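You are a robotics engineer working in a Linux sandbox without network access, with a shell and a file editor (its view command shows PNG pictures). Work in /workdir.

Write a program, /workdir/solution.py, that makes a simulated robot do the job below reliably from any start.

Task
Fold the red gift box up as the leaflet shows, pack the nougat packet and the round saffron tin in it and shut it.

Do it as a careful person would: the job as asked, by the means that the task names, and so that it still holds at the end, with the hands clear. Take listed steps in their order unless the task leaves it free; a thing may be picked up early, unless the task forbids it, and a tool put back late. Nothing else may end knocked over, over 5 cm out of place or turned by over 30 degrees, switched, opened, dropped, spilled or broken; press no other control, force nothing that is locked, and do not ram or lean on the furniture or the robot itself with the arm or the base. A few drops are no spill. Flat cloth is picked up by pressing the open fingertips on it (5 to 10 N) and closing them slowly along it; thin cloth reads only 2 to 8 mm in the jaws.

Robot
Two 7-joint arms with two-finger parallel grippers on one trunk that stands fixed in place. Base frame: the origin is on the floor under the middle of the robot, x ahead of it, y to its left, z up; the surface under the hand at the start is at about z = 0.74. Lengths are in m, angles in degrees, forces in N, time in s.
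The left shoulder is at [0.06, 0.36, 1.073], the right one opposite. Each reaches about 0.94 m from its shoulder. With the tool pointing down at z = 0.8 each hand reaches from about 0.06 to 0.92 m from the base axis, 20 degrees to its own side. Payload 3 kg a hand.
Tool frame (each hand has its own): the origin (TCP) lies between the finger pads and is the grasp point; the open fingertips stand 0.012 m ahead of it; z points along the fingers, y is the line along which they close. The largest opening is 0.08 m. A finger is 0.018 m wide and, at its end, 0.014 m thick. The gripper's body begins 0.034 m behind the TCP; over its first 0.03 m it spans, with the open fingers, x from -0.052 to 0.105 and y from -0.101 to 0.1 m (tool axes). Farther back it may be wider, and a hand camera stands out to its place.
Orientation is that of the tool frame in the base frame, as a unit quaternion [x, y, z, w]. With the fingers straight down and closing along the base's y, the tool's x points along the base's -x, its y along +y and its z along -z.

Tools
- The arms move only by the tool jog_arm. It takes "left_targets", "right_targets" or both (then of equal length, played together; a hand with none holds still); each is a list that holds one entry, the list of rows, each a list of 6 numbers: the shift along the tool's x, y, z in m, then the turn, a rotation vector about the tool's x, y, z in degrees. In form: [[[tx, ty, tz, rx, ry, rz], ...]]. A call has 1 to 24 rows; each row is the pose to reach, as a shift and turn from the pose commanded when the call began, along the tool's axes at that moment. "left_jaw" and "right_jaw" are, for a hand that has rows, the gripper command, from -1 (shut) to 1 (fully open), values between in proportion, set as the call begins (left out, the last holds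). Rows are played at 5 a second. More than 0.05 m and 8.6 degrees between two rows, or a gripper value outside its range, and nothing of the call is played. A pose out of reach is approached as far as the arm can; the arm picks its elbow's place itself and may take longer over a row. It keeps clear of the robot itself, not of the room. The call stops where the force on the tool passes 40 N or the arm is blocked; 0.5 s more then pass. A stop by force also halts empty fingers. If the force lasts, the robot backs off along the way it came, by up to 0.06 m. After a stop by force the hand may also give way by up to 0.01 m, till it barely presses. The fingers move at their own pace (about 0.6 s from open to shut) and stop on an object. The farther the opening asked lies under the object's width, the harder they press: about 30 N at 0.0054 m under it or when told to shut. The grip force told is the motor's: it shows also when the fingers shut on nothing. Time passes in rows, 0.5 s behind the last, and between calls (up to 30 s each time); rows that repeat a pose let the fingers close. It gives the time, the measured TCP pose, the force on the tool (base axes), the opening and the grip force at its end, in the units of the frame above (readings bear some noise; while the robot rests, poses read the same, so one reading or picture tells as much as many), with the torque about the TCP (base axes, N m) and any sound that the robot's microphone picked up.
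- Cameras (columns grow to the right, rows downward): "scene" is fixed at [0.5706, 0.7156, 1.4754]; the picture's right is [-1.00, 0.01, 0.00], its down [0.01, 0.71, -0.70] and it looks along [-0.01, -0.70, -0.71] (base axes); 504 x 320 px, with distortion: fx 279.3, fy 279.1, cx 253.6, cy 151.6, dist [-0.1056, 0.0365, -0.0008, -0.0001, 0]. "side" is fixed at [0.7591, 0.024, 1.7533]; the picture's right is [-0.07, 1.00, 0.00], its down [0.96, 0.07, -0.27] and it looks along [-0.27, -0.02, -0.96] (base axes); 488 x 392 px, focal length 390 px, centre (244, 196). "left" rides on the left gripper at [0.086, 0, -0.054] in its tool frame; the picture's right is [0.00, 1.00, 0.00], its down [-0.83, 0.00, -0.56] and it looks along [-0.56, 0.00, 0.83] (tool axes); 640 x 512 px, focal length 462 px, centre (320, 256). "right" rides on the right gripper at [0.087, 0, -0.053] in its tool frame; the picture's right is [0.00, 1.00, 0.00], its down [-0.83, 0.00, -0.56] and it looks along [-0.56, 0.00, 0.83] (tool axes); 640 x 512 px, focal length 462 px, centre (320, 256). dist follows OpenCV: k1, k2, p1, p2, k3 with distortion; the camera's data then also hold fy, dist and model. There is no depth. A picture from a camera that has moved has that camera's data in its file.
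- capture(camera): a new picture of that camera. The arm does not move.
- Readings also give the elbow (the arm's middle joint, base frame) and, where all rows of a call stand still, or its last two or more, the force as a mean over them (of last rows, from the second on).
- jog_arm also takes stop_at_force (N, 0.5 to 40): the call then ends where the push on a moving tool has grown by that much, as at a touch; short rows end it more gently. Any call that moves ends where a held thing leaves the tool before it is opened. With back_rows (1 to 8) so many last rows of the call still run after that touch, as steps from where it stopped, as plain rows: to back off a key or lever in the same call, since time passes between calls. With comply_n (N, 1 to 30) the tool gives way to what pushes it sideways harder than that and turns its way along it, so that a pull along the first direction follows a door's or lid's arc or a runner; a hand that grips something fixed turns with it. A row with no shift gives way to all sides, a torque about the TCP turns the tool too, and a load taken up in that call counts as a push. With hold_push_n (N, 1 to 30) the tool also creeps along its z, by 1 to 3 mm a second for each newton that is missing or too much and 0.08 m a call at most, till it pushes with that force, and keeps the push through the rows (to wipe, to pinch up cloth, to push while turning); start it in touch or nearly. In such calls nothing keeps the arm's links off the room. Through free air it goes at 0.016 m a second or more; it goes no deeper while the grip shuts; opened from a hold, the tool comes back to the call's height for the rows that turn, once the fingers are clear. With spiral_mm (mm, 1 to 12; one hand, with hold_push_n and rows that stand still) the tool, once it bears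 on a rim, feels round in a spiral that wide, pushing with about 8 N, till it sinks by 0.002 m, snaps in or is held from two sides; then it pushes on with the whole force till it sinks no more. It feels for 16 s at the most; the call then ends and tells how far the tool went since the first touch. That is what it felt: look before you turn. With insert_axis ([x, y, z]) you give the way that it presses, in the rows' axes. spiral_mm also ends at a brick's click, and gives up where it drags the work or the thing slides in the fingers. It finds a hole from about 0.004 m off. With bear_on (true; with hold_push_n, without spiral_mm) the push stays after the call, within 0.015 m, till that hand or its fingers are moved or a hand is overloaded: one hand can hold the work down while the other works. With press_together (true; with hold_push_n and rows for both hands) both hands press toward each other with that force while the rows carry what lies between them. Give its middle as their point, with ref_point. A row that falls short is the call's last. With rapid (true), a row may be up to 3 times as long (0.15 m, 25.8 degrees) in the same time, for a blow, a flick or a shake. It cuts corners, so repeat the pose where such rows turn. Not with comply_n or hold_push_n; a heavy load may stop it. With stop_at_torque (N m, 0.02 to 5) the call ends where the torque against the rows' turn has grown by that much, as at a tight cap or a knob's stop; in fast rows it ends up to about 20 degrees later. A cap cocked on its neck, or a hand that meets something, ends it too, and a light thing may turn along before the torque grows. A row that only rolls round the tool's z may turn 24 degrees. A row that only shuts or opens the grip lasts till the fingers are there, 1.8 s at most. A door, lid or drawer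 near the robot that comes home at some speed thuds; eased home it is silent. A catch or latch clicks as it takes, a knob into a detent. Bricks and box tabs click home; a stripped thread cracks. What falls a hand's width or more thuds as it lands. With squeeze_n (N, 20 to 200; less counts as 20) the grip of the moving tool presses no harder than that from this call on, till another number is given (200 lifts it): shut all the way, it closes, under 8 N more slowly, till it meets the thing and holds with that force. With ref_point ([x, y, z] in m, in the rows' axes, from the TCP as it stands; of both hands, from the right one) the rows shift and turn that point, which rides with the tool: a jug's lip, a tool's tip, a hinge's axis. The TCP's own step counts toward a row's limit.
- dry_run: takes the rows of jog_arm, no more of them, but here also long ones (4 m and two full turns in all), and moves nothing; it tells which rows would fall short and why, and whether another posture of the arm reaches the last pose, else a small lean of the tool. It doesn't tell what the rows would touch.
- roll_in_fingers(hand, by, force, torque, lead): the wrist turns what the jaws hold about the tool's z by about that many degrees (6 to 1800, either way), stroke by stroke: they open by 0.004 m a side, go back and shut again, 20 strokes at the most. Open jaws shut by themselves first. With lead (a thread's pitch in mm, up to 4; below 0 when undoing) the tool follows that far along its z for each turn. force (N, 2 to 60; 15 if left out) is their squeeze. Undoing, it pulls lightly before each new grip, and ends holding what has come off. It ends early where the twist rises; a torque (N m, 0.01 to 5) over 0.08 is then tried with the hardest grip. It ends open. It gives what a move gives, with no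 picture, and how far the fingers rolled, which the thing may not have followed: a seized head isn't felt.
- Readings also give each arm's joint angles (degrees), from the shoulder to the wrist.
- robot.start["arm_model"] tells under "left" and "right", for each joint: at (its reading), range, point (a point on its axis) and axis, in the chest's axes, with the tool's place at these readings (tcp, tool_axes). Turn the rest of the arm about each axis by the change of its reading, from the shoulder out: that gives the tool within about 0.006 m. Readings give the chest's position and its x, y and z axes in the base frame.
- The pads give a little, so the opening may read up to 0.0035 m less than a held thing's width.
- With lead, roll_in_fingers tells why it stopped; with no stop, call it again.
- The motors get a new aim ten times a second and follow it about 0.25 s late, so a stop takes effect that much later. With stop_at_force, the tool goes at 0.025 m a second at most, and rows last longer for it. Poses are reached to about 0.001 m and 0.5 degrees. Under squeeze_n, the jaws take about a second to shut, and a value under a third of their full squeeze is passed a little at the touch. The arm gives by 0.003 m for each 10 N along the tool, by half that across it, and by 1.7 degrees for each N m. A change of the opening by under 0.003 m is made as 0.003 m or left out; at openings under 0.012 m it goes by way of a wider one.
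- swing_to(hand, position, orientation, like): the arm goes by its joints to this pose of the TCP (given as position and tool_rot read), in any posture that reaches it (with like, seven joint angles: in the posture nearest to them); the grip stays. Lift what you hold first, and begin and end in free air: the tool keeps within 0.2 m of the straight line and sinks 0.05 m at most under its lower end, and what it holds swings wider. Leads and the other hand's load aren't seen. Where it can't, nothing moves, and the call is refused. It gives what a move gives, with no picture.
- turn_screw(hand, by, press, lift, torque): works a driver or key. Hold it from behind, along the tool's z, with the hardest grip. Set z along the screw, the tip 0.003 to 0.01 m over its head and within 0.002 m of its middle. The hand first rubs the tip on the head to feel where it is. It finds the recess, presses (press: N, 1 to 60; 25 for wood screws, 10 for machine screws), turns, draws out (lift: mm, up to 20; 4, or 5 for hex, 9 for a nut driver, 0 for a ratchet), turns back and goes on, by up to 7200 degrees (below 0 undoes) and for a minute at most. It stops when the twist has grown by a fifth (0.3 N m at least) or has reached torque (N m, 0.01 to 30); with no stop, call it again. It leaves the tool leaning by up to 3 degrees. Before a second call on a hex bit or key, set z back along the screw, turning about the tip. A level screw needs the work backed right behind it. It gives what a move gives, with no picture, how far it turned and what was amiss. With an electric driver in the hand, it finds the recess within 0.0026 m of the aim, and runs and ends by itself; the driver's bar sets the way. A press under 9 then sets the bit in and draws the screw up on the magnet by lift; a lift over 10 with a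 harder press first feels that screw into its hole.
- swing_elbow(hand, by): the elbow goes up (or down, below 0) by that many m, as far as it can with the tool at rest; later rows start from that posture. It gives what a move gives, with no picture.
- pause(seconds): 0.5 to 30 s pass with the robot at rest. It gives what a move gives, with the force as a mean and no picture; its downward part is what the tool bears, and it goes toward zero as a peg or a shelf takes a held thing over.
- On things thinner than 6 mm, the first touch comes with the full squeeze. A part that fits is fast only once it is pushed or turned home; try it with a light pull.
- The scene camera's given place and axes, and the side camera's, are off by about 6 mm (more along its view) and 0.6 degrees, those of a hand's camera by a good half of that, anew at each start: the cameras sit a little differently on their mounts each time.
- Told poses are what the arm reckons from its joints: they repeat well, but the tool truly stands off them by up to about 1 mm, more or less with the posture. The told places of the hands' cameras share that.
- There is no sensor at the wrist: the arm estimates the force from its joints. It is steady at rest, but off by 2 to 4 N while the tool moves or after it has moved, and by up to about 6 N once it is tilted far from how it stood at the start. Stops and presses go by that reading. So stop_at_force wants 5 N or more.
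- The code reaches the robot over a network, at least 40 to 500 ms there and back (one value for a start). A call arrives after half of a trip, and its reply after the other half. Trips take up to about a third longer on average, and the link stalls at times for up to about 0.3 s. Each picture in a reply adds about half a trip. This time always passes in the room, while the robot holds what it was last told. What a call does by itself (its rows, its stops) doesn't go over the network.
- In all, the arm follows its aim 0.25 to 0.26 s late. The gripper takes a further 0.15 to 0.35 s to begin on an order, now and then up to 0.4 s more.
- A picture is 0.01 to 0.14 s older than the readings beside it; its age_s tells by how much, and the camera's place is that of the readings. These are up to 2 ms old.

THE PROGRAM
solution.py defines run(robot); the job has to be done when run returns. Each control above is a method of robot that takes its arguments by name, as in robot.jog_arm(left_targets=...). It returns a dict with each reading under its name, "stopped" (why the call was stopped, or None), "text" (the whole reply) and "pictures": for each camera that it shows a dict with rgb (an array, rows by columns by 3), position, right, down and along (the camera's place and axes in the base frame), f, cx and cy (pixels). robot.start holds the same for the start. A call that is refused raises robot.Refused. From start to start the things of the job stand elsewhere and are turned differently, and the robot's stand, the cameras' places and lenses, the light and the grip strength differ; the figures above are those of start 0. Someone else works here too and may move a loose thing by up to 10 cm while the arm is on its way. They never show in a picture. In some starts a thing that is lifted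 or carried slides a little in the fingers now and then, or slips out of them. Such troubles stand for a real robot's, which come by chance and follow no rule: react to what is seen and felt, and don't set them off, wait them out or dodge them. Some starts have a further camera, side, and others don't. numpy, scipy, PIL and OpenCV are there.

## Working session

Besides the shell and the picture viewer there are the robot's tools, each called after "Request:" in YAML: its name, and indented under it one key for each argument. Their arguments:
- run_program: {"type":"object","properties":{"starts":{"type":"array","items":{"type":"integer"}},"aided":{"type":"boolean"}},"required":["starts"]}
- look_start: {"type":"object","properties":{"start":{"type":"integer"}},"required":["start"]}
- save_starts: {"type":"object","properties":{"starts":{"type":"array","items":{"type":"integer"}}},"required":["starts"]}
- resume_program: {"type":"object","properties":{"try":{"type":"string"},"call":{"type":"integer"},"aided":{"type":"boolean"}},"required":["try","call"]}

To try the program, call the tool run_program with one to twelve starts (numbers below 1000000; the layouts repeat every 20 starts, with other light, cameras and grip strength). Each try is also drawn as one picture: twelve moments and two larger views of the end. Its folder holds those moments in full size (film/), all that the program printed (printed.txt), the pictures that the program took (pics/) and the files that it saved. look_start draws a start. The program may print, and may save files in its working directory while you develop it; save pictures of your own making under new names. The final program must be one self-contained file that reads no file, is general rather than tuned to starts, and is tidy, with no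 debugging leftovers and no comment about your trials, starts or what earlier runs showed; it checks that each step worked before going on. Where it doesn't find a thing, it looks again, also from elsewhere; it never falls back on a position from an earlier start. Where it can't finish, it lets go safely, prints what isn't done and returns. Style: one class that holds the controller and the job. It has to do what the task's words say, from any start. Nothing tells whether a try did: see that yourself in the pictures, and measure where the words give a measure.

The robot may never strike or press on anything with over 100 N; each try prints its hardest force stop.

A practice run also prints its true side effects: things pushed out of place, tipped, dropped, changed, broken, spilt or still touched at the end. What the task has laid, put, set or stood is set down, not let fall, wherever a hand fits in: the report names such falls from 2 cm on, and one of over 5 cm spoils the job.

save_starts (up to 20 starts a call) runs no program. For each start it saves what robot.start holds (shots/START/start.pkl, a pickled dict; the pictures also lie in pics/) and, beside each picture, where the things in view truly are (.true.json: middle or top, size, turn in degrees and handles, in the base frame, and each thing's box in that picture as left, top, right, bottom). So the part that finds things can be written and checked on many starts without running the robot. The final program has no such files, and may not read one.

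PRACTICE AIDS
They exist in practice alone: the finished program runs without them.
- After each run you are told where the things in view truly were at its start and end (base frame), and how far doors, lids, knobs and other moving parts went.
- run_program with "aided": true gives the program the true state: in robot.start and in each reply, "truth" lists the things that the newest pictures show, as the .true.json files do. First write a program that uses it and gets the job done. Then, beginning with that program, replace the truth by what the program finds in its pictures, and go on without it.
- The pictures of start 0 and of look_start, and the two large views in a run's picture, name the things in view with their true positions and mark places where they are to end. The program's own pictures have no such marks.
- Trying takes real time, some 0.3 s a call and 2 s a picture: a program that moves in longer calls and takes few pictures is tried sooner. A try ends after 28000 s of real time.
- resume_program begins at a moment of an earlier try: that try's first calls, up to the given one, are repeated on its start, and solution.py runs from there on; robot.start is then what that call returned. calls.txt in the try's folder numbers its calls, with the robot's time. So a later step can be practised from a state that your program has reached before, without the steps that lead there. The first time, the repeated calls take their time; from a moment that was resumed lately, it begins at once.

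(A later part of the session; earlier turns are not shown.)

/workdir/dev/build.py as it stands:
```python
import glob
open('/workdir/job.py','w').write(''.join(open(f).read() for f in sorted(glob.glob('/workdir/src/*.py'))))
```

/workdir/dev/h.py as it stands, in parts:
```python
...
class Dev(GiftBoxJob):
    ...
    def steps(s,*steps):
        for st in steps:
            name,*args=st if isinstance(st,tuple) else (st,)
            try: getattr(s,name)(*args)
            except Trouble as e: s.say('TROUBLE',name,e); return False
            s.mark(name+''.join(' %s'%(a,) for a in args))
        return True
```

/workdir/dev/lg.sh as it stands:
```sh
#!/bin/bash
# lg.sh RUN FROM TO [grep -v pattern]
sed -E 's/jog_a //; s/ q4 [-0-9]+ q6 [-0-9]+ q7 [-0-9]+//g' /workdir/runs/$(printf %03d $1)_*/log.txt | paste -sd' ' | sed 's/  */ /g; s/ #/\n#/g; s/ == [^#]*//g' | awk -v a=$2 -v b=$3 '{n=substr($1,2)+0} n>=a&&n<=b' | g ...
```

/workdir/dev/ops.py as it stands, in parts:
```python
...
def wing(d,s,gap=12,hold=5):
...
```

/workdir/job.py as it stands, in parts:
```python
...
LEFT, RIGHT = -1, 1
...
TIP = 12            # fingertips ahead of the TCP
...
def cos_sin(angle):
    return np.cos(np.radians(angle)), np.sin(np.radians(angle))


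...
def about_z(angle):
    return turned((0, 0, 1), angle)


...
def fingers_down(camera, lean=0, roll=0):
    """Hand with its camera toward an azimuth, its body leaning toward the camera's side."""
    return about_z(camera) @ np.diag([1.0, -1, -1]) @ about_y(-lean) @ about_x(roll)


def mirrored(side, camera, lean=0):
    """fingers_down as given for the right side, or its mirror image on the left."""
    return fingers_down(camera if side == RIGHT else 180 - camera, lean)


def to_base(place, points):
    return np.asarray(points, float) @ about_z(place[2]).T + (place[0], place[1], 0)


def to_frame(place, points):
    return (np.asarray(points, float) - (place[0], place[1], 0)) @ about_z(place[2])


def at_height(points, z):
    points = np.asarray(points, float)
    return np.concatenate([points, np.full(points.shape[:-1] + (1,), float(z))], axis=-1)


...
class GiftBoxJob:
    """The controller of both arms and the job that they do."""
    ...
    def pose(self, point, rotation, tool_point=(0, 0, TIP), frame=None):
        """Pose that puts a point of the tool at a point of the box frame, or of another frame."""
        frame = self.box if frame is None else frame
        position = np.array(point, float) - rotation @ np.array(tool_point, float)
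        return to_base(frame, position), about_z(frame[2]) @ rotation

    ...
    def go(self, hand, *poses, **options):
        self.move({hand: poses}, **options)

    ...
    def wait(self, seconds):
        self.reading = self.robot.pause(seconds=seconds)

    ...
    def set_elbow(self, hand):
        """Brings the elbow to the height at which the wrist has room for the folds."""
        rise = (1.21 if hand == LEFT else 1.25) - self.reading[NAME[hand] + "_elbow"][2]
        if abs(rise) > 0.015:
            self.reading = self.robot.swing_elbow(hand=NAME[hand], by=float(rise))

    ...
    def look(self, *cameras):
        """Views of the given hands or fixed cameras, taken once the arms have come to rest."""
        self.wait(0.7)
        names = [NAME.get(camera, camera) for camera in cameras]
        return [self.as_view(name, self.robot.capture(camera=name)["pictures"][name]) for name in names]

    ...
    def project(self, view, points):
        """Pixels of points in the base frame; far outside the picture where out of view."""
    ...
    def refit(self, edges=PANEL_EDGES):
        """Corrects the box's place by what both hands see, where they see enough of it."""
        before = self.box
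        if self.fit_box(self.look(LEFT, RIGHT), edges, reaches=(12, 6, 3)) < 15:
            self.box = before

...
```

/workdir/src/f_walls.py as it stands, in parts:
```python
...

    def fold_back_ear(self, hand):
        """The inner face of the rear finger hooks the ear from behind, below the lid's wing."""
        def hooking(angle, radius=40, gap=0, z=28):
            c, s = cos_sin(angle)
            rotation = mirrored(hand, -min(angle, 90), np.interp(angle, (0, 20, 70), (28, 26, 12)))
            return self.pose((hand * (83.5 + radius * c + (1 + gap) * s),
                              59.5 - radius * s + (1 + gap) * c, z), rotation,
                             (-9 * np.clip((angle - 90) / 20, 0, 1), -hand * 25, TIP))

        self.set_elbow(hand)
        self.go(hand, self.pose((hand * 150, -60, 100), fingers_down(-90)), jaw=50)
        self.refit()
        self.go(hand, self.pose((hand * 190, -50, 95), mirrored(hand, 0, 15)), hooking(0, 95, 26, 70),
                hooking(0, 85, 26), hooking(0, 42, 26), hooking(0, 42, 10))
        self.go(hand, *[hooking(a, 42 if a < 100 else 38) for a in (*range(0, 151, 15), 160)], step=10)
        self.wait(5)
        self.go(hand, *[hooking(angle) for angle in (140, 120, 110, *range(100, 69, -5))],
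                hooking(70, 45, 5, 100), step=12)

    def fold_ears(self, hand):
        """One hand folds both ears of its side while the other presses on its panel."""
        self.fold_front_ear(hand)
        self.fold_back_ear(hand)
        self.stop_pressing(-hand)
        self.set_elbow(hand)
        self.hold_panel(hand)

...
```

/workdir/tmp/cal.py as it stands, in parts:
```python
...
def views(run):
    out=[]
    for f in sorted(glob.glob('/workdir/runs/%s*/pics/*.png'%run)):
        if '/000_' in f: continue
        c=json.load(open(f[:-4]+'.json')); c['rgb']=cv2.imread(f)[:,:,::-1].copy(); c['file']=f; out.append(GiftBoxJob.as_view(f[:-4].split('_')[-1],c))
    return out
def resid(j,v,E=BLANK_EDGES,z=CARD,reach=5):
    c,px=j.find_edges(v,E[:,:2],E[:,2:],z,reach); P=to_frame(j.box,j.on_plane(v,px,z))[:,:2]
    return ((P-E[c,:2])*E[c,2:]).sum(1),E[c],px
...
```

```bash
cd /workdir && cat dev/show.py tmp/cal.py | head -60; ls runs/082_start4/pics | tail; ls runs/077_start4/pics | wc -l
```

```text
import sys,cv2,glob,numpy as np
run=sorted(glob.glob('/workdir/runs/*'))[-1] if sys.argv[1]=='last' else glob.glob('/workdir/runs/%03d_*'%int(sys.argv[1]))[0]
fs=[]
if len(sys.argv)>2:
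    for a in sys.argv[2:]: fs+=sorted(glob.glob(run+'/pics/%03d_*.png'%int(a))) if a.isdigit() else sorted(glob.glob(run+'/'+a))
else: fs=[f for f in sorted(glob.glob(run+'/pics/*.png')) if '/000_' not in f]
ims=[]
for f in fs:
    im=cv2.imread(f)
    if 'left' in f or 'right' in f: im=im[::-1,::-1].copy()
    k=min(640/im.shape[1],512/im.shape[0]); im=cv2.resize(im,None,fx=k,fy=k,interpolation=cv2.INTER_CUBIC)
    o=np.zeros((512,640,3),np.uint8); o[:im.shape[0],:im.shape[1]]=im[:512,:640]
    cv2.putText(o,f.split('/')[-1][:-4],(5,20),0,.7,(0,255,255),2); ims.append(o)
c=min(len(ims),2 if len(ims)in(2,4) else 3)
while len(ims)%c: ims.append(np.zeros((512,640,3),np.uint8))
g=np.vstack([np.hstack(ims[i:i+c]) for i in range(0,len(ims),c)])
if len(ims)>4: g=cv2.resize(g,None,fx=.75,fy=.75,interpolation=cv2.INTER_AREA)
cv2.imwrite('/workdir/tmp/a.png',g)
import sys,pickle,glob,json; sys.path.insert(0,'/workdir')
from job import *
np.set_printoptions(precision=1,suppress=True,linewidth=220)
class R: start=pickle.load(open(f'/workdir/shots/0/start.pkl','rb'))
def views(run):
    out=[]
    for f in sorted(glob.glob('/workdir/runs/%s*/pics/*.png'%run)):
        if '/000_' in f: continue
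        c=json.load(open(f[:-4]+'.json')); c['rgb']=cv2.imread(f)[:,:,::-1].copy(); c['file']=f; out.append(GiftBoxJob.as_view(f[:-4].split('_')[-1],c))
    return out
def resid(j,v,E=BLANK_EDGES,z=CARD,reach=5):
    c,px=j.find_edges(v,E[:,:2],E[:,2:],z,reach); P=to_frame(j.box,j.on_plane(v,px,z))[:,:2]
    return ((P-E[c,:2])*E[c,2:]).sum(1),E[c],px
if __name__=='__main__':
    V=views(sys.argv[1]); a=int(sys.argv[2]); j=GiftBoxJob(R); j.box=eval(sys.argv[3]); V=V[a:a+8]
    print(j.fit_box(V[:6],BLANK_EDGES,calibrate=True,reaches=(14,10,7,5,4)),np.array(j.box),{k:np.r_[e[:3],e[3:]*10] for k,e in j.mount_error.items()})
    ims=[]
    for v in V:
        r,E,px=resid(j,v,reach=7); A=np.c_[E[:,2:],np.ones(len(r))]; k=np.linalg.lstsq(A,r,rcond=None)[0]
        print(v['file'][-14:],v.get('age_s'),len(r),'rms %.2f'%r.std(),'shift,bias',k,'left %.2f'%(r-A@k).std())
        im=v['rgb'][:,:,::-1].copy()
        for p in j.project(v,to_base(j.box,at_height(BLANK_EDGES[:,:2],2))):
            if abs(p).max()<2000: cv2.circle(im,(int(p[0]),int(p[1])),1,(255,255,0),-1)
        for p in px: cv2.circle(im,(int(p[0]),int(p[1])),2,(0,255,255),-1)
        ims.append(cv2.resize(im[::-1,::-1],(400,320),interpolation=cv2.INTER_AREA))
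    cv2.imwrite('/workdir/tmp/a.png',np.vstack([np.hstack(ims[0::2]),np.hstack(ims[1::2])]))
099_left.json
099_left.png
100_right.json
100_right.png
121_left.json
121_left.png
153_left.json
153_left.png
154_right.json
154_right.png
90
```

```bash
cd /workdir && cat > tmp/ov.py <<'E'
import sys; sys.path.insert(0,'/workdir')
from tmp.cal import *
def load(run,call):
    j=GiftBoxJob(R); j.__dict__.update(pickle.load(open(glob.glob('/workdir/runs/%03d_*/state_%03d.pkl'%(run,call))[0],'rb'))); return j
def overlay(j,V,E,reach=7,size=(640,512)):
    ims=[]
    for v in V:
        r,e,px=resid(j,v,E,reach=reach); im=v['rgb'][:,:,::-1].copy()
        for p in j.project(v,to_base(j.box,at_height(E[:,:2],2))):
            if abs(p).max()<2000: cv2.circle(im,(int(p[0]),int(p[1])),1,(255,255,0),-1)
        for p in px: cv2.circle(im,(int(p[0]),int(p[1])),2,(0,255,255),-1)
        ims.append(cv2.resize(im[::-1,::-1],size,interpolation=cv2.INTER_AREA))
    return ims
if __name__=='__main__':
    j=load(82,118); V=views('082')[-2:]; j.box=(555,272.5,-85.5); print(j.mount_error)
    cv2.imwrite('tmp/a.png',np.hstack(overlay(j,V,PANEL_EDGES)))
E
python tmp/ov.py
```

```text
{'left': array([-3.7, -0.1,  0.9, -0.1, -0.3,  0.6]), 'right': array([-4.2,  4.5,  6.7, -0.1, -0.2,  0.6])}
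```

View /workdir/tmp/a.png

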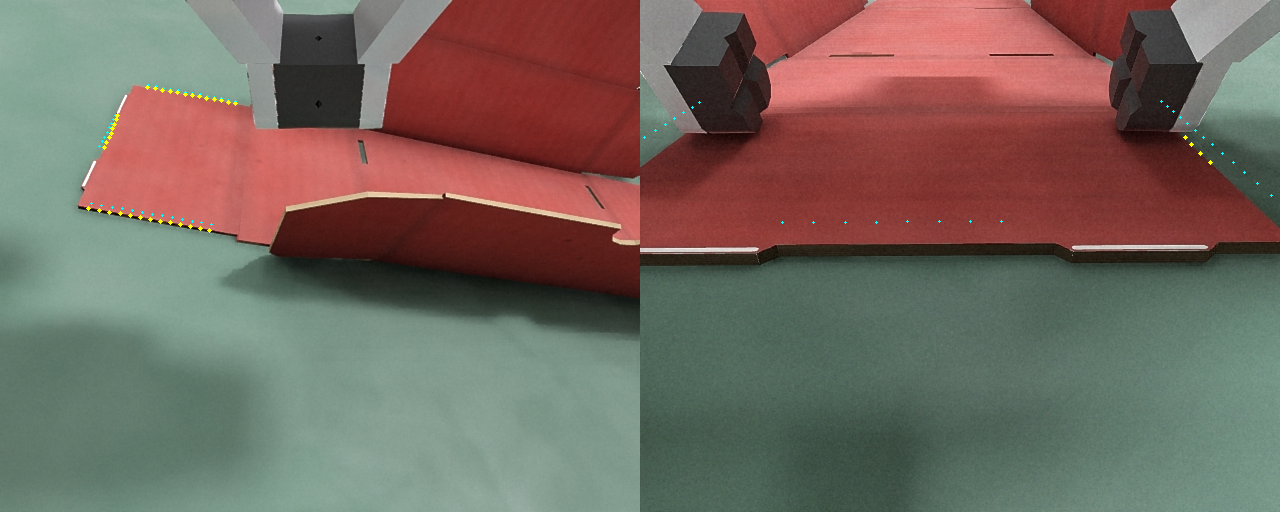

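```bash
cd /workdir && cat > solution.py <<'E'
import sys; sys.path.insert(0,"/workdir")
from dev.h import *
def run(robot):
    d=Dev(robot,resume=(82,151))
    d.steps(('fold_back_ear',LEFT),('stop_pressing',RIGHT),('set_elbow',LEFT),('hold_panel',LEFT),('fold_ears',RIGHT),'straighten_walls','fold_left_wall','fold_right_wall')
E
```

```text
(no output)
```

Request:
resume_program:
  try: "082_start4"
  call: 151
  aided: true

```text
start 4: the program ran to its end; ended at 278 s after 7 calls; force stops 1, the hardest at 40 N; side effects: gift box left back ear is still touched; gift box right inner is still touched; picture: runs/083_start4/film.png
truly, at the start (base frame, m): red gift box middle [0.469, 0.129, 0.741], turned -33.0 degrees; nougat packet middle [0.623, -0.387, 0.759], turned -169.0 degrees; red gift box inside top [0.471, 0.132, 0.742], turned -33.0 degrees; round saffron tin middle [0.598, -0.293, 0.758], turned -157.0 degrees; red gift box right back ear middle [0.606, 0.142, 0.741], turned to 0.0 degrees (shut 90.0, open 0.0); red gift box right lid wing middle [0.648, 0.22, 0.741], turned to 0.0 degrees (shut 90.0, open 0.0); red gift box back wall middle [0.516, 0.202, 0.741], turned to -0.0 degrees (shut 90.0, open 0.0); red gift box right outer wall middle [0.567, 0.065, 0.741], turned to -0.0 degrees (shut 90.0, open 0.0); red gift box right wall top middle [0.595, 0.047, 0.741], turned to 0.0 degrees (shut 90.0, open 0.0); red gift box lid middle [0.563, 0.274, 0.741], turned to 0.0 degrees (shut 90.0, open 0.0); red gift box right inner wall middle [0.623, 0.029, 0.741], turned to 0.0 degrees (shut 90.0, open 0.0); gift board middle [0.611, -0.343, 0.744], turned -165.0 degrees; red gift box tuck flap middle [0.608, 0.343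, 0.741], turned to -0.0 degrees (shut 90.0, open 0.0); red gift box right front ear middle [0.514, -0.002, 0.741], turned to -0.0 degrees (shut 90.0, open 0.0); red gift box left lid wing middle [0.479, 0.33, 0.741], turned to 0.0 degrees (shut 90.0, open 0.0); red gift box left back ear middle [0.425, 0.259, 0.741], turned to 0.0 degrees (shut 90.0, open 0.0)
truly, at the end (base frame, m): red gift box middle [0.552, 0.251, 0.741], turned -82.0 degrees; nougat packet middle [0.623, -0.387, 0.759], turned -169.0 degrees; red gift box inside top [0.556, 0.252, 0.742], turned -82.0 degrees; round saffron tin middle [0.598, -0.293, 0.758], turned -157.0 degrees; red gift box right wall top middle [0.573, 0.102, 0.741], turned to -0.1 degrees (shut 90.0, open 0.0); red gift box right inner wall middle [0.577, 0.07, 0.741], turned to 0.1 degrees (shut 90.0, open 0.0); red gift box left back ear middle [0.591, 0.365, 0.771], turned to 8.2 degrees (shut 90.0, open 0.0); red gift box right outer wall middle [0.568, 0.135, 0.741], turned to 0.0 degrees (shut 90.0, open 0.0); red gift box left outer wall middle [0.536, 0.367, 0.741], turned to -0.0 degrees (shut 90.0, open 0.0); red gift box left wall top middle [0.532, 0.4, 0.741], turned to 0.1 degrees (shut 90.0, open 0.0); red gift box left inner wall middle [0.527, 0.433, 0.741], turned to 0.1 degrees (shut 90.0, open 0.0); red gift box right back ear middle [0.627, 0.152, 0.77], turned to -7.8 degrees (shut 90.0, open 0.0); red gift box left front ear middle [0.508, 0.324, 0.772], turned to 101.6 degrees (shut 90.0, open 0.0); red gift box right front ear middle [0.507, 0.136, 0.77], turned to -6.0 degrees (shut 90.0, open 0.0); red gift box right lid wing middle [0.623, 0.159, 0.859], turned to 0.1 degrees (shut 90.0,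 open 0.0); red gift box back wall middle [0.609, 0.259, 0.772], turned to 87.0 degrees (shut 90.0, open 0.0)
truly, parts that move: red gift box right back ear turns from 90 (shut) to 0 (open) degrees: 0 at the start, -19.2 to 0.1 on the way, -7.8 at the end; red gift box right lid wing turns from 90 (shut) to 0 (open) degrees: 0 at the start, 0 to 0.1 on the way, 0.1 at the end; red gift box back wall turns from 90 (shut) to 0 (open) degrees: -0 at the start, -0 to 148.8 on the way, 87 at the end; red gift box right outer wall turns from 90 (shut) to 0 (open) degrees: -0 at the start, -1.8 to 3.1 on the way, 0 at the end; red gift box right wall top turns from 90 (shut) to 0 (open) degrees: 0 at the start, -0.4 to 1.4 on the way, -0.1 at the end; red gift box lid turns from 90 (shut) to 0 (open) degrees: 0 at the start, 0 to 19.6 on the way, 5.8 at the end; red gift box right inner wall turns from 90 (shut) to 0 (open) degrees: 0 at the start, 0 to 1.2 on the way, 0.1 at the end; red gift box tuck flap turns from 90 (shut) to 0 (open) degrees: -0 at the start, -39.3 to 87.3 on the way, 0.5 at the end
STOP 158 ['fold_back_ear:716'] stopped in row 8 (right hand): the force on the tool passed its limit at 40 N (the reading
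TROUBLE fold_back_ear stopped in row 8 (right hand): the force on the tool passed its limit at 40 N (the readings are from after the stop); the commanded pose is now the measured one
```

```bash
cd /workdir && W=260 dev/lg.sh 83 152 160; python dev/show.py 83 'film/1[01]*' ; ls runs/083_start4/film | tail -4
```

```text
#152 swing set_elbow:241 l p[-118 -37 110] F[1 2 0] w0 [+0 +8 -1] F=73 LFe=99 RFe=-6 LBe=-7 RBe=-7
#153 fold_back_ear:712 l p[-150 -60 112] F[-1 3 -2] w50
#154 pause refit:362
#155 captu refit:362 left
#156 captu refit:362 right fit 41 [556. 268.9 -86.3] [-2 +4 +0] F=7
#157 fold_back_ear:714 l p[-131 46 39] F[-2 1 -2] w50 [-2 +4 +0 tilt6] F=73 LFe=99 RFe=-6 LBe=-7 RBe=-7 Ro=3
#158 fold_back_ear:716 l p[-112 12 41] F[-1 1 -2] w50 >> stopped in row 8 (right hand): the force on the tool passed its limit at 40 N (the readings are from after the stop); the commanded pose is now the measured one [+18 -5 +4] F=73 LFe=104 RFe=-6 LBe=9 RBe=
08_226s.png
09_239s.png
10_267s.png
11_278s.png
```

```bash
cd /workdir && cat > solution.py <<'E'
import sys; sys.path.insert(0,"/workdir")
from dev.h import *
def run(robot):
    d=Dev(robot,resume=(82,151),at=157,box=(556,268.9,-86.3))
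    d.look(LEFT,RIGHT,'scene')
E
```

```text
(no output)
```

Request:
resume_program:
  try: "083_start4"
  call: 157
  aided: true

```text
start 4: the program ran to its end; ended at 278 s after 4 calls; force stops 0; side effects: gift box left dust is still touched; gift box right inner is still touched; picture: runs/084_start4/film.png
truly, at the start (base frame, m): red gift box middle [0.469, 0.129, 0.741], turned -33.0 degrees; nougat packet middle [0.623, -0.387, 0.759], turned -169.0 degrees; red gift box inside top [0.471, 0.132, 0.742], turned -33.0 degrees; round saffron tin middle [0.598, -0.293, 0.758], turned -157.0 degrees; red gift box right back ear middle [0.606, 0.142, 0.741], turned to 0.0 degrees (shut 90.0, open 0.0); red gift box right lid wing middle [0.648, 0.22, 0.741], turned to 0.0 degrees (shut 90.0, open 0.0); red gift box back wall middle [0.516, 0.202, 0.741], turned to -0.0 degrees (shut 90.0, open 0.0); red gift box right outer wall middle [0.567, 0.065, 0.741], turned to -0.0 degrees (shut 90.0, open 0.0); red gift box right wall top middle [0.595, 0.047, 0.741], turned to 0.0 degrees (shut 90.0, open 0.0); red gift box lid middle [0.563, 0.274, 0.741], turned to 0.0 degrees (shut 90.0, open 0.0); red gift box right inner wall middle [0.623, 0.029, 0.741], turned to 0.0 degrees (shut 90.0, open 0.0); gift board middle [0.611, -0.343, 0.744], turned -165.0 degrees; red gift box tuck flap middle [0.608, 0.343, 0.741], turned to -0.0 degrees (shut 90.0, open 0.0); red gift box right front ear middle [0.514, -0.002, 0.741], turned to -0.0 degrees (shut 90.0, open 0.0); red gift box left lid wing middle [0.479, 0.33, 0.741], turned to 0.0 degrees (shut 90.0, open 0.0); red gift box left back ear middle [0.425, 0.259, 0.741], turned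 to 0.0 degrees (shut 90.0, open 0.0)
truly, at the end (base frame, m): red gift box middle [0.56, 0.271, 0.752], turned -86.0 degrees; nougat packet middle [0.623, -0.387, 0.759], turned -169.0 degrees; red gift box inside top [0.564, 0.271, 0.753], turned -86.0 degrees; round saffron tin middle [0.598, -0.293, 0.758], turned -157.0 degrees; red gift box right inner wall middle [0.573, 0.089, 0.741], turned to 1.1 degrees (shut 90.0, open 0.0); red gift box right wall top middle [0.571, 0.121, 0.741], turned to 1.2 degrees (shut 90.0, open 0.0); red gift box left back ear middle [0.611, 0.38, 0.791], turned to -7.3 degrees (shut 90.0, open 0.0); red gift box left outer wall middle [0.551, 0.387, 0.761], turned to -2.2 degrees (shut 90.0, open 0.0); red gift box left wall top middle [0.548, 0.42, 0.763], turned to -0.0 degrees (shut 90.0, open 0.0); red gift box right outer wall middle [0.568, 0.155, 0.742], turned to 3.0 degrees (shut 90.0, open 0.0); red gift box left inner wall middle [0.546, 0.453, 0.765], turned to -0.0 degrees (shut 90.0, open 0.0); red gift box right back ear middle [0.627, 0.165, 0.771], turned to -7.3 degrees (shut 90.0, open 0.0); red gift box right front ear middle [0.501, 0.156, 0.769], turned to -6.4 degrees (shut 90.0, open 0.0); red gift box left front ear middle [0.513, 0.343, 0.794], turned to 99.1 degrees (shut 90.0, open 0.0); red gift box left lid wing middle [0.603, 0.364, 0.878], turned to 1.6 degrees (shut 90.0, open 0.0); red gift box right lid wing middle [0.618, 0.163, 0.86], turned to 0.1 degrees (shut 90.0, open 0.0)
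truly, parts that move: red gift box right back ear turns from 90 (shut) to 0 (open) degrees: 0 at the start, -7.3 to 0 on the way, -7.3 at the end; red gift box right lid wing turns from 90 (shut) to 0 (open) degrees: 0 at the start, 0 to 0.1 on the way, 0.1 at the end; red gift box back wall turns from 90 (shut) to 0 (open) degrees: -0 at the start, -0 to -0 on the way, -0 at the end; red gift box right outer wall turns from 90 (shut) to 0 (open) degrees: -0 at the start, -0 to 3.1 on the way, 3 at the end; red gift box right wall top turns from 90 (shut) to 0 (open) degrees: 0 at the start, -0.3 to 1.4 on the way, 1.2 at the end; red gift box lid turns from 90 (shut) to 0 (open) degrees: 0 at the start, 0 to 0 on the way, 0 at the end; red gift box right inner wall turns from 90 (shut) to 0 (open) degrees: 0 at the start, 0 to 1.2 on the way, 1.1 at the end; red gift box tuck flap turns from 90 (shut) to 0 (open) degrees: -0 at the start, -0 to -0 on the way, -0 at the end
```

```bash
cd /workdir && python - <<'E'
import cv2,glob,numpy as np
fs=sorted(glob.glob('runs/084*/pics/*.png'))[-3:]; print(fs)
l=cv2.imread(fs[0])[::-1,::-1]; s=cv2.imread(fs[2])[60:260,150:400]; s=cv2.resize(s,(640,512),interpolation=cv2.INTER_CUBIC)
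cv2.imwrite('tmp/a.png',np.hstack([l,s]))
E
cat runs/084*/log.txt
```

```text
['runs/084_start4/pics/196_left.png', 'runs/084_start4/pics/197_right.png', 'runs/084_start4/pics/198_scene.png']
#158 pause 
      [-2 +4 +0 tilt5] LFe=99 RFe=-6 LBe=-7 RBe=-7 Ro=3 
#159 captu  left
#160 captu  right
#161 captu  scene
```

View /workdir/tmp/a.png

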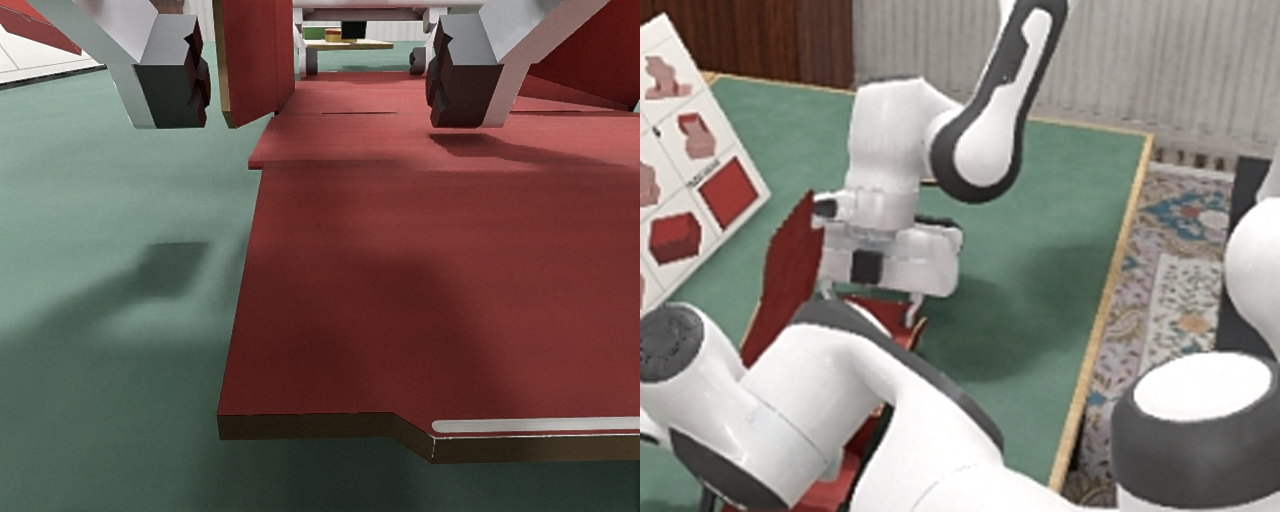

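```bash
cd /workdir && python - <<'E'
s=open('src/f_walls.py').read()
a=s.index('    def fold_back_ear'); b=s.index('    def fold_ears')
s=s[:a]+'''    def fold_back_ear(self, hand):
        """The inner face of the rear finger hooks the ear from behind, below the lid's wing."""
        def hooking(angle, out=0, gap=0, rise=0):
            c, s = cos_sin(angle)
            radius, off = np.interp(angle, (0, 30, 90, 110), (45, 42, 42, 38)) + out, 1 + gap
            rotation = mirrored(hand, -min(angle, 90), np.interp(angle, (10, 30, 70), (38, 28, 12)))
            return self.pose((hand * (83.5 + radius * c + off * s), 59.5 - radius * s + off * c,
                              np.interp(angle, (10, 30), (32, 28)) + rise), rotation,
                             (-9 * np.clip((angle - 90) / 20, 0, 1), -hand * 25, TIP))

        self.set_elbow(hand)
        self.go(hand, self.pose((hand * 150, -60, 100), fingers_down(-90)), jaw=50)
        self.refit()
        self.go(hand, self.pose((hand * 190, -50, 95), mirrored(hand, 0, 15)), hooking(0, 45, 26, 40),
                hooking(0, 35, 26), hooking(0, 0, 26), hooking(0, 0, 12))
        self.go(hand, *[hooking(angle) for angle in (*range(0, 151, 15), 160)], step=10)
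        self.wait(5)
        self.go(hand, *[hooking(angle) for angle in (140, 120, 110, *range(100, 69, -5))],
                hooking(70, 3, 5, 72), step=12)

'''+s[b:]
open('src/f_walls.py','w').write(s)
E
python dev/build.py
cat > solution.py <<'E'
import sys; sys.path.insert(0,"/workdir")
from dev.h import *
def run(robot):
    d=Dev(robot,resume=(82,151))
    d.steps(('fold_back_ear',LEFT),('stop_pressing',RIGHT),('set_elbow',LEFT),('hold_panel',LEFT),('fold_ears',RIGHT),'straighten_walls','fold_left_wall','fold_right_wall')
E
```

```text
(no output)
```

Request:
resume_program:
  try: "082_start4"
  call: 151
  aided: true

```text
start 4: the program ran to its end; ended at 525 s after 149 calls; force stops 1, the hardest at 40 N; side effects: gift box front is still touched; picture: runs/085_start4/film.png
truly, at the start (base frame, m): red gift box middle [0.469, 0.129, 0.741], turned -33.0 degrees; nougat packet middle [0.623, -0.387, 0.759], turned -169.0 degrees; red gift box inside top [0.471, 0.132, 0.742], turned -33.0 degrees; round saffron tin middle [0.598, -0.293, 0.758], turned -157.0 degrees; red gift box right back ear middle [0.606, 0.142, 0.741], turned to 0.0 degrees (shut 90.0, open 0.0); red gift box right lid wing middle [0.648, 0.22, 0.741], turned to 0.0 degrees (shut 90.0, open 0.0); red gift box back wall middle [0.516, 0.202, 0.741], turned to -0.0 degrees (shut 90.0, open 0.0); red gift box right outer wall middle [0.567, 0.065, 0.741], turned to -0.0 degrees (shut 90.0, open 0.0); red gift box right wall top middle [0.595, 0.047, 0.741], turned to 0.0 degrees (shut 90.0, open 0.0); red gift box lid middle [0.563, 0.274, 0.741], turned to 0.0 degrees (shut 90.0, open 0.0); red gift box right inner wall middle [0.623, 0.029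, 0.741], turned to 0.0 degrees (shut 90.0, open 0.0); gift board middle [0.611, -0.343, 0.744], turned -165.0 degrees; red gift box tuck flap middle [0.608, 0.343, 0.741], turned to -0.0 degrees (shut 90.0, open 0.0); red gift box right front ear middle [0.514, -0.002, 0.741], turned to -0.0 degrees (shut 90.0, open 0.0); red gift box left lid wing middle [0.479, 0.33, 0.741], turned to 0.0 degrees (shut 90.0, open 0.0); red gift box left back ear middle [0.425, 0.259, 0.741], turned to 0.0 degrees (shut 90.0, open 0.0)
truly, at the end (base frame, m): red gift box middle [0.499, 0.315, 0.741], turned -78.0 degrees; nougat packet middle [0.623, -0.387, 0.759], turned -169.0 degrees; red gift box inside top [0.503, 0.316, 0.742], turned -78.0 degrees; round saffron tin middle [0.598, -0.293, 0.758], turned -157.0 degrees; red gift box front wall middle [0.444, 0.304, 0.772], turned to 90.1 degrees (shut 90.0, open 0.0); red gift box left front ear middle [0.451, 0.39, 0.77], turned to 89.5 degrees (shut 90.0, open 0.0); red gift box right inner wall middle [0.536, 0.138, 0.753], turned to 21.6 degrees (shut 90.0, open 0.0); red gift box left inner wall middle [0.482, 0.394, 0.773], turned to 88.4 degrees (shut 90.0, open 0.0); red gift box left wall top middle [0.482, 0.397, 0.803], turned to 90.9 degrees (shut 90.0, open 0.0); red gift box left outer wall middle [0.481, 0.399, 0.772], turned to 89.6 degrees (shut 90.0, open 0.0); red gift box right wall top middle [0.53, 0.168, 0.741], turned to 0.0 degrees (shut 90.0, open 0.0); red gift box left back ear middle [0.513, 0.403, 0.771], turned to 89.5 degrees (shut 90.0, open 0.0); red gift box right outer wall middle [0.523, 0.2, 0.741], turned to -0.2 degrees (shut 90.0, open 0.0); red gift box back wall middle [0.555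, 0.327, 0.772], turned to 87.6 degrees (shut 90.0, open 0.0); red gift box right front ear middle [0.485, 0.228, 0.771], turned to 93.5 degrees (shut 90.0, open 0.0); red gift box right back ear middle [0.548, 0.24, 0.772], turned to 89.1 degrees (shut 90.0, open 0.0)
truly, parts that move: red gift box right back ear turns from 90 (shut) to 0 (open) degrees: 0 at the start, -7.3 to 153.2 on the way, 89.1 at the end; red gift box right lid wing turns from 90 (shut) to 0 (open) degrees: 0 at the start, 0 to 0.1 on the way, 0.1 at the end; red gift box back wall turns from 90 (shut) to 0 (open) degrees: -0 at the start, -0 to 91.8 on the way, 87.6 at the end; red gift box right outer wall turns from 90 (shut) to 0 (open) degrees: -0 at the start, -0.2 to 2.2 on the way, -0.2 at the end; red gift box right wall top turns from 90 (shut) to 0 (open) degrees: 0 at the start, -10 to 13.8 on the way, 0 at the end; red gift box lid turns from 90 (shut) to 0 (open) degrees: 0 at the start, 0 to 10 on the way, 6.3 at the end; red gift box right inner wall turns from 90 (shut) to 0 (open) degrees: 0 at the start, 0 to 36.2 on the way, 21.6 at the end; red gift box tuck flap turns from 90 (shut) to 0 (open) degrees: -0 at the start, -0 to 0.4 on the way, 0.4 at the end
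== 160 t291 fold_back_ear -1 [-2 +3 +0] F=74 B=75 lid=6 LFe=99 RFe=-6 LBe=90 RBe=-7 
== 161 t292 stop_pressing 1 [-2 +2 +0] F=74 B=75 lid=6 LFe=99 RFe=-6 LBe=90 RBe=-7 
== 162 t294 set_elbow -1 [-2 +2 +0] F=74 B=75 lid=6 LFe=99 RFe=-6 LBe=90 RBe=-7 
== 165 t300 hold_panel -1 [-2 +2 +0] F=74 B=75 lid=6 LFe=99 RFe=-6 LBe=90 RBe=-7 
== 213 t378 fold_ears 1 [-4 +0 +1] F=73 B=74 lid=6 LFe=99 RFe=94 LBe=90 RBe=89 
== 225 t406 straighten_walls [-2 +4 +1] F=84 B=91 lid=8 LFe=99 RFe=94 LBe=90 RBe=89 
== 270 t475 fold_left_wall [+1 +2 +1] F=90 B=88 lid=6 LFe=90 RFe=94 LBe=90 RBe=89 Lo=90 Lt=91 Li=88 
STOP 300 ['lift_edge:597', 'fold_side_wall:769', 'fold_right_wall:800'] stopped in row 10 (right hand): the force on the tool passed its limit at 40 N (the readin
TROUBLE fold_right_wall stopped in row 10 (right hand): the force on the tool passed its limit at 40 N (the readings are from after the stop); the commanded pose is now the measured one
```

```bash
cd /workdir && dev/lg.sh 85 233 300 'captu.*left$|pause' | sed -E 's/(F|B|lid|.Fe|.Be)=[-0-9]+ ?//g; s/Lo=90 Lt=9. Li=8.//; s/(fold_side_wall|lift_edge):([0-9]+)/\2/' | cut -c1-110
```

```text
#233 pinch_front:532 r p[44 -57 50] F[-1 0 1] w2 [-0 -0 +0] 
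#234 pinch_front:533 r p[44 -57 50] F[0 -1 5] w2 [-0 +1 +0] 
#235 764 l p[-233 -20 142] F[1 0 -4] w0
#238 captu refit:362 right fit 34 [557.8 272.4 -85.9] [+1 +2 +1] 
#239 766 l p[-233 -20 73] F[-2 2 -2] w0 [+1 +2 +1] 
#240 swing set_elbow:241 l p[-234 -20 72] F[-2 2 0] w0
#241 575 l p[-238 -20 18] F[-1 1 -1] w0
#242 576 l p[-237 -20 12] F[-1 0 2] w0
#243 578 l p[-233 -20 12] F[-2 1 -3] w0
#244 581 l p[-231 -19 12] F[-1 0 -3] w0
#245 581 l p[-230 -20 12] F[-1 1 -4] w0
#246 581 l p[-229 -20 12] F[-2 1 -4] w0
#247 581 l p[-228 -20 12] F[-2 1 -3] w0
#248 581 l p[-228 -19 12] F[-4 1 -3] w0 [+1 +2 -0] 
#249 581 l p[-227 -20 12] F[-5 1 -4] w0 [+1 +2 +1] 
#250 592 l p[-217 -19 46] F[-7 1 -1] w0 [+2 +2 -0] Lt=14 Li=17
#251 593 l p[-234 -20 13] F[-1 1 0] w0 [+1 +2 -0] Li=4
#252 595 l p[-227 -19 12] F[-5 2 -3] w0 [+1 +2 +1] Li=4
#253 597 l p[-176 -20 69] F[-3 2 -2] w0 [+1 +2 +1] Lt=12 Li=67
#256 772 l p[-140 -2 102] F[-2 0 -2] w0 [+1 +2 -0] Lo=36 Lt=9 Li=60
#257 772 l p[-133 -3 108] F[-2 0 -1] w14 [+1 +2 +1] Lo=44 Lt=9 Li=62
#258 772 l p[-121 -2 112] F[-3 1 -1] w28 [+1 +2 +1] Lo=55 Lt=9 Li=62
#259 772 l p[-104 -2 110] F[-1 1 -1] w42 [+2 +2 -0] Lo=68 Lt=9 Li=64
#260 772 l p[-77 -3 79] F[-1 3 -1] w52 [+2 +2 +1] Lo=84 Lt=12 Li=86
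#261 776 l p[-62 -3 69] F[-1 4 -2] w52 [+2 +2 +1] Lo=90 Lt=11 Li=92
#262 776 l p[-66 -2 51] F[-1 2 -2] w44 [+2 +2 +1] Lo=88 Lt=10 Li=117
#263 776 l p[-71 -2 39] F[-1 2 -2] w33 [+1 +2 +1] Lo=89 Lt=10 Li=134
#264 776 l p[-76 -3 34] F[0 0 -2] w23 [+1 +2 +1] Lo=90 Lt=16 Li=141
#265 776 l p[-81 -2 33] F[1 1 -3] w13 [-0 +2 +1] Lo=90 Lt=37 Li=132
#266 778 l p[-84 -3 33] F[-1 2 -5] w6 [+1 +2 +1] Lo=90 Lt=54 Li=125
#267 782 l p[-84 -2 31] F[-4 -5 14] w6 [+1 +2 +1] Lo=90 Lt=66 Li=114
#268 782 l p[-84 -2 29] F[-7 -5 30] w7 >> heard: click, click [+1 +2 +1] 
#269 784 l p[-84 -3 120] F[1 1 -2] w24 [+1 +2 +1] 
#270 swing swing:228 l p[-170 -40 152] F[0 1 -3] w24#271 pinch_front:528 l p[-44 -64 50] F[0 1 -1] w40
#272 pinch_front:530 l p[-45 -57 50] F[0 0 -2] w16
#273 pinch_front:531 l p[-45 -57 50] F[0 0 -2] w11
#274 pinch_front:532 l p[-46 -56 50] F[0 3 -2] w2 [+1 +1 +1] 
#275 pinch_front:533 l p[-46 -56 50] F[-1 2 3] w2 [+0 +0 +1] 
#276 release_front:538 r p[170 -70 130] F[1 0 1] w28 [+1 -1 -0] 
#277 slide:546 l p[-83 -117 50] F[-2 2 -2] w2 r p[131 -100 130] F[1 0 0] w28 [-45 -55 +8] 
#278 slide_by_front:553 l p[-45 -57 50] F[-2 2 4] w2 [+2 -0 +0] 
#279 swing set_elbow:241 l p[-45 -57 50] F[-2 2 4] w2
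#280 764 r p[234 -20 142] F[1 -1 0] w0
#283 captu refit:362 right fit 34 [501.7 308.2 -78.3] [-5 -1 +0] 
#284 766 r p[234 -19 72] F[0 0 1] w0 [-5 -1 +0] 
#285 575 r p[237 -19 18] F[1 0 1] w0
#286 576 r p[237 -20 11] F[1 1 1] w0
#287 578 r p[232 -20 12] F[0 0 0] w0
#288 581 r p[232 -20 11] F[1 0 0] w0
#289 581 r p[230 -20 12] F[0 1 0] w0
#290 581 r p[229 -20 12] F[0 0 0] w0
#291 581 r p[228 -20 12] F[0 0 0] w0
#292 581 r p[227 -20 12] F[0 1 1] w0
#293 581 r p[226 -19 12] F[1 1 0] w0
#294 581 r p[225 -19 12] F[1 0 0] w0
#295 581 r p[225 -19 12] F[3 1 0] w0
#296 581 r p[225 -19 12] F[4 1 0] w0
#297 592 r p[215 -19 43] F[7 1 3] w0 [-6 -1 +0]  Rt=14 Ri=15
#298 593 r p[232 -19 12] F[1 0 1] w0 [-5 -2 +0] 
#299 595 r p[225 -20 12] F[2 1 0] w0
#300 597 r p[196 -19 61] F[3 2 2] w0 >> stopped in row 10 (right hand): the force on the tool passed its limit
```

```bash
cd /workdir && cat > solution.py <<'E'
import sys; sys.path.insert(0,"/workdir")
from dev.h import *
def run(robot):
    d=Dev(robot,resume=(85,270),at=279,box=FOR_RIGHT_WALL); d.fine=('lift_edge',)
    d.steps(('fold_side_wall',RIGHT))
E
python - <<'E'
import sys; sys.path.insert(0,'/workdir')
from tmp.ov import *
j=load(85,270); V=views('085')[-2:]; j.box=(499.5,314,-78)
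cv2.imwrite('tmp/a.png',np.hstack(overlay(j,V,PANEL_EDGES,reach=9)))
E
```

```text
(no output)
```

View /workdir/tmp/a.png

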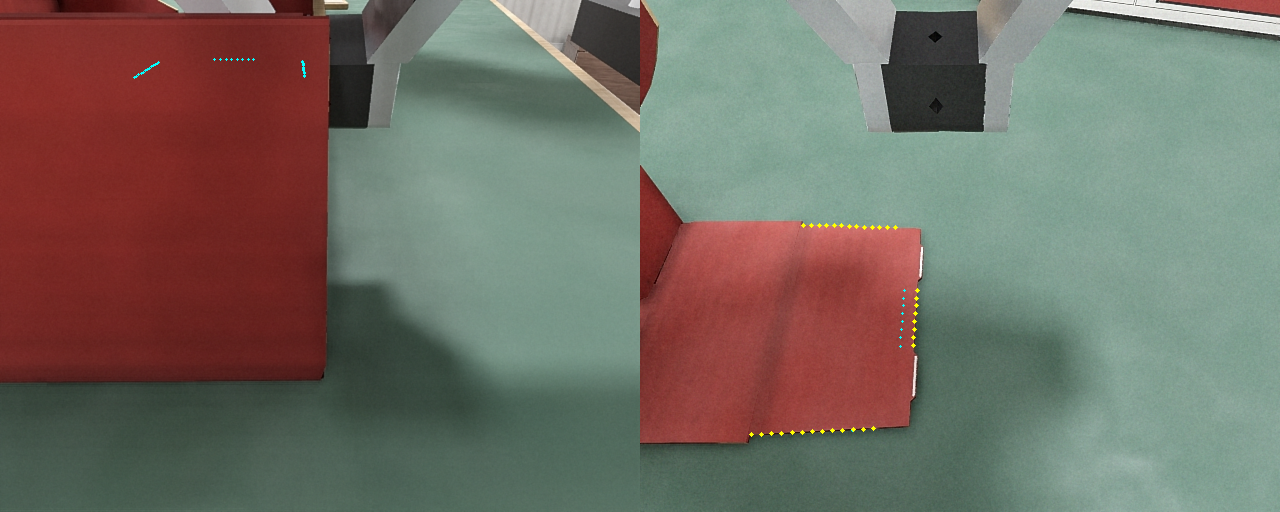

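Request:
resume_program:
  try: "085_start4"
  call: 279
  aided: true

```text
start 4: the program ran to its end; ended at 578 s after 71 calls; force stops 0; side effects: gift box front is still touched; picture: runs/086_start4/film.png
truly, at the start (base frame, m): red gift box middle [0.469, 0.129, 0.741], turned -33.0 degrees; nougat packet middle [0.623, -0.387, 0.759], turned -169.0 degrees; red gift box inside top [0.471, 0.132, 0.742], turned -33.0 degrees; round saffron tin middle [0.598, -0.293, 0.758], turned -157.0 degrees; red gift box right back ear middle [0.606, 0.142, 0.741], turned to 0.0 degrees (shut 90.0, open 0.0); red gift box right lid wing middle [0.648, 0.22, 0.741], turned to 0.0 degrees (shut 90.0, open 0.0); red gift box back wall middle [0.516, 0.202, 0.741], turned to -0.0 degrees (shut 90.0, open 0.0); red gift box right outer wall middle [0.567, 0.065, 0.741], turned to -0.0 degrees (shut 90.0, open 0.0); red gift box right wall top middle [0.595, 0.047, 0.741], turned to 0.0 degrees (shut 90.0, open 0.0); red gift box lid middle [0.563, 0.274, 0.741], turned to 0.0 degrees (shut 90.0, open 0.0); red gift box right inner wall middle [0.623, 0.029, 0.741], turned to 0.0 degrees (shut 90.0, open 0.0); gift board middle [0.611, -0.343, 0.744], turned -165.0 degrees; red gift box tuck flap middle [0.608, 0.343, 0.741], turned to -0.0 degrees (shut 90.0, open 0.0); red gift box right front ear middle [0.514, -0.002, 0.741], turned to -0.0 degrees (shut 90.0, open 0.0); red gift box left lid wing middle [0.479, 0.33, 0.741], turned to 0.0 degrees (shut 90.0, open 0.0); red gift box left back ear middle [0.425, 0.259, 0.741], turned to 0.0 degrees (shut 90.0, open 0.0)
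truly, at the end (base frame, m): red gift box middle [0.5, 0.312, 0.741], turned -78.0 degrees; nougat packet middle [0.623, -0.387, 0.759], turned -169.0 degrees; red gift box inside top [0.504, 0.313, 0.742], turned -78.0 degrees; round saffron tin middle [0.598, -0.293, 0.758], turned -157.0 degrees; red gift box left front ear middle [0.452, 0.388, 0.77], turned to 89.5 degrees (shut 90.0, open 0.0); red gift box front wall middle [0.445, 0.301, 0.772], turned to 90.0 degrees (shut 90.0, open 0.0); red gift box left inner wall middle [0.483, 0.391, 0.772], turned to 88.4 degrees (shut 90.0, open 0.0); red gift box left wall top middle [0.483, 0.394, 0.803], turned to 90.9 degrees (shut 90.0, open 0.0); red gift box left outer wall middle [0.482, 0.396, 0.772], turned to 89.6 degrees (shut 90.0, open 0.0); red gift box left back ear middle [0.514, 0.401, 0.771], turned to 89.5 degrees (shut 90.0, open 0.0); red gift box right lid wing middle [0.573, 0.224, 0.859], turned to 0.1 degrees (shut 90.0, open 0.0); red gift box back wall middle [0.555, 0.324, 0.772], turned to 89.2 degrees (shut 90.0, open 0.0); red gift box right front ear middle [0.486, 0.224, 0.77], turned to 89.5 degrees (shut 90.0, open 0.0); red gift box right wall top middle [0.517, 0.23, 0.803], turned to 89.3 degrees (shut 90.0, open 0.0); red gift box lid middle [0.552, 0.323, 0.858], turned to 4.3 degrees (shut 90.0, open 0.0); red gift box left lid wing middle [0.531, 0.422, 0.859], turned to 1.1 degrees (shut 90.0, open 0.0)
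truly, parts that move: red gift box right back ear turns from 90 (shut) to 0 (open) degrees: 0 at the start, -7.3 to 153.2 on the way, 89.5 at the end; red gift box right lid wing turns from 90 (shut) to 0 (open) degrees: 0 at the start, 0 to 0.1 on the way, 0.1 at the end; red gift box back wall turns from 90 (shut) to 0 (open) degrees: -0 at the start, -0 to 91.8 on the way, 89.2 at the end; red gift box right outer wall turns from 90 (shut) to 0 (open) degrees: -0 at the start, -0.2 to 90.5 on the way, 89.6 at the end; red gift box right wall top turns from 90 (shut) to 0 (open) degrees: 0 at the start, -0.4 to 90.4 on the way, 89.3 at the end; red gift box lid turns from 90 (shut) to 0 (open) degrees: 0 at the start, 0 to 10 on the way, 4.3 at the end; red gift box right inner wall turns from 90 (shut) to 0 (open) degrees: 0 at the start, 0 to 139 on the way, 90 at the end; red gift box tuck flap turns from 90 (shut) to 0 (open) degrees: -0 at the start, -0 to 0.4 on the way, 0.4 at the end
== 350 t578 fold_side_wall 1 [-4 -1 +0] F=90 B=89 lid=4 LFe=90 RFe=90 LBe=90 RBe=90 Lo=90 Lt=91 Li=88 Ro=90 Rt=89 Ri=90
```

```bash
cd /workdir && cat > tmp/c2.py <<'E'
import sys; sys.path.insert(0,'/workdir')
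from tmp.ov import *
j=load(85,270); V=views('085')[-2:]; v=V[1]; print({k:v[k] for k in('f','cx','cy')},v.get('dist'),v.get('age_s'))
j.box=(500,315,-78); print('cam in box',to_frame(j.box,v['position']), (about_z(78)@v['axes']).round(3))
for e in (j.mount_error,{}):
    j.mount_error=e; print('tip px',j.project(v,to_base(j.box,[(234,-20-9,130)])),'edge',j.project(v,to_base(j.box,[(212.5,0,2)])))
V=views('077'); print([x['file'][-14:] for x in V[:30]])
E
python tmp/c2.py; grep -n "fit" runs/077_start4/log.txt | head -12 | cut -c1-200
```

```text
{'f': 461.9, 'cx': 320.0, 'cy': 256.0} None 0.106
cam in box [ 233.6 -106.3  195.1] [[-1.   0.  -0. ]
 [-0.   0.8  0.6]
 [ 0.   0.6 -0.8]]
tip px [[341.2 370.2]] edge [[374.9 198.9]]
tip px [[317.3 384.5]] edge [[363.6 211.4]]
['s/002_left.png', '/003_right.png', '/004_scene.png', 's/008_left.png', '/009_right.png', 's/012_left.png', '/013_right.png', 's/017_left.png', '/018_right.png', 's/022_left.png', '/023_right.png', 's/026_left.png', '/028_right.png', 's/039_left.png', '/040_right.png', '/041_scene.png', 's/044_left.png', '/045_right.png', 's/049_left.png', '/050_right.png', 's/054_left.png', '/055_right.png', '/083_right.png', 's/097_left.png', '/099_right.png', 's/118_left.png', 's/146_left.png', '/147_right.png', 's/155_left.png', '/156_right.png']
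6:   fit 105 [472.5 131.3 -32.8] [-2 -4 -0] 
20:   fit 575 [469.2 131.2 -33. ] [+1 -2 +0]  l [ 0.2  0.7  1.1  0.9 -4.6  4.7] r [-2.3  7.4  7.7  0.4 -2.2  3.7]
26:   fit 119 [469.5 133.8 -32.9] [+2 -4 -0] 
32:   fit 35 [462.3 135.7 -35. ] [+9 -2 +2] 
48:   fit 74 [469.  228.1 -31.6] [-4 -3 -1] 
62:   fit 524 [464.1 227.3 -33.7] [-0 +1 +1]  l [-3.7 -0.1  0.9 -1.4 -2.6  6.4] r [-4.2  4.5  6.7 -1.  -1.6  5.6]
105:#78 pause refit:362
106:#79 captu refit:362 left
107:#80 captu refit:362 right
108:   fit 55 [465.1 231.5 -32.8] [+2 -2 -0] F=8
165:#118 pause refit:362
166:#119 captu refit:362 left
```

```bash
cd /workdir && python - <<'E'
import cv2,glob,numpy as np,json
fs=['runs/077_start4/pics/'+x for x in('000_right.png','009_right.png','045_right.png','055_right.png','000_left.png','008_left.png','044_left.png','054_left.png')]
ims=[]
for f in fs:
    im=cv2.imread(f).copy(); cv2.line(im,(320,300),(320,511),(0,255,255),1); ims.append(im[330:512][::-1,::-1])
cv2.imwrite('tmp/a.png',np.vstack([np.hstack([ims[i],ims[i+4]]) for i in range(4)]))
import pickle
for s in (0,4,13):
    st=pickle.load(open('shots/%d/start.pkl'%s,'rb'))
    from scipy.spatial.transform import Rotation as Ro
    for h in('left','right'):
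        p=st['pictures'][h]; R=Ro.from_quat(st[h+'_tool_rot']).as_matrix()
        print(s,h,(R.T@(np.array(p['position'])-st[h+'_position'])*1000).round(1),(R.T@p['right']).round(3),(R.T@p['along']).round(3),p['f'],p['cx'],p['cy'])
E
```

```text
0 left [ 86.9   0.1 -53.5] [-0.002  1.     0.001] [-0.563 -0.002  0.826] 461.9 320.0 256.0
0 right [ 86.7  -0.1 -52.8] [0.    1.    0.001] [-0.564 -0.001  0.826] 461.9 320.0 256.0
4 left [ 86.2   0.2 -53.3] [0.001 1.    0.   ] [-0.563  0.     0.827] 461.9 320.0 256.0
4 right [ 86.8   0.3 -52.9] [0. 1. 0.] [-0.563 -0.     0.826] 461.9 320.0 256.0
13 left [ 86.5  -0.3 -53.6] [-0.001  1.     0.001] [-0.562 -0.001  0.827] 461.9 320.0 256.0
13 right [ 86.5   0.3 -53.2] [-0.002  1.     0.001] [-0.561 -0.002  0.828] 461.9 320.0 256.0
```

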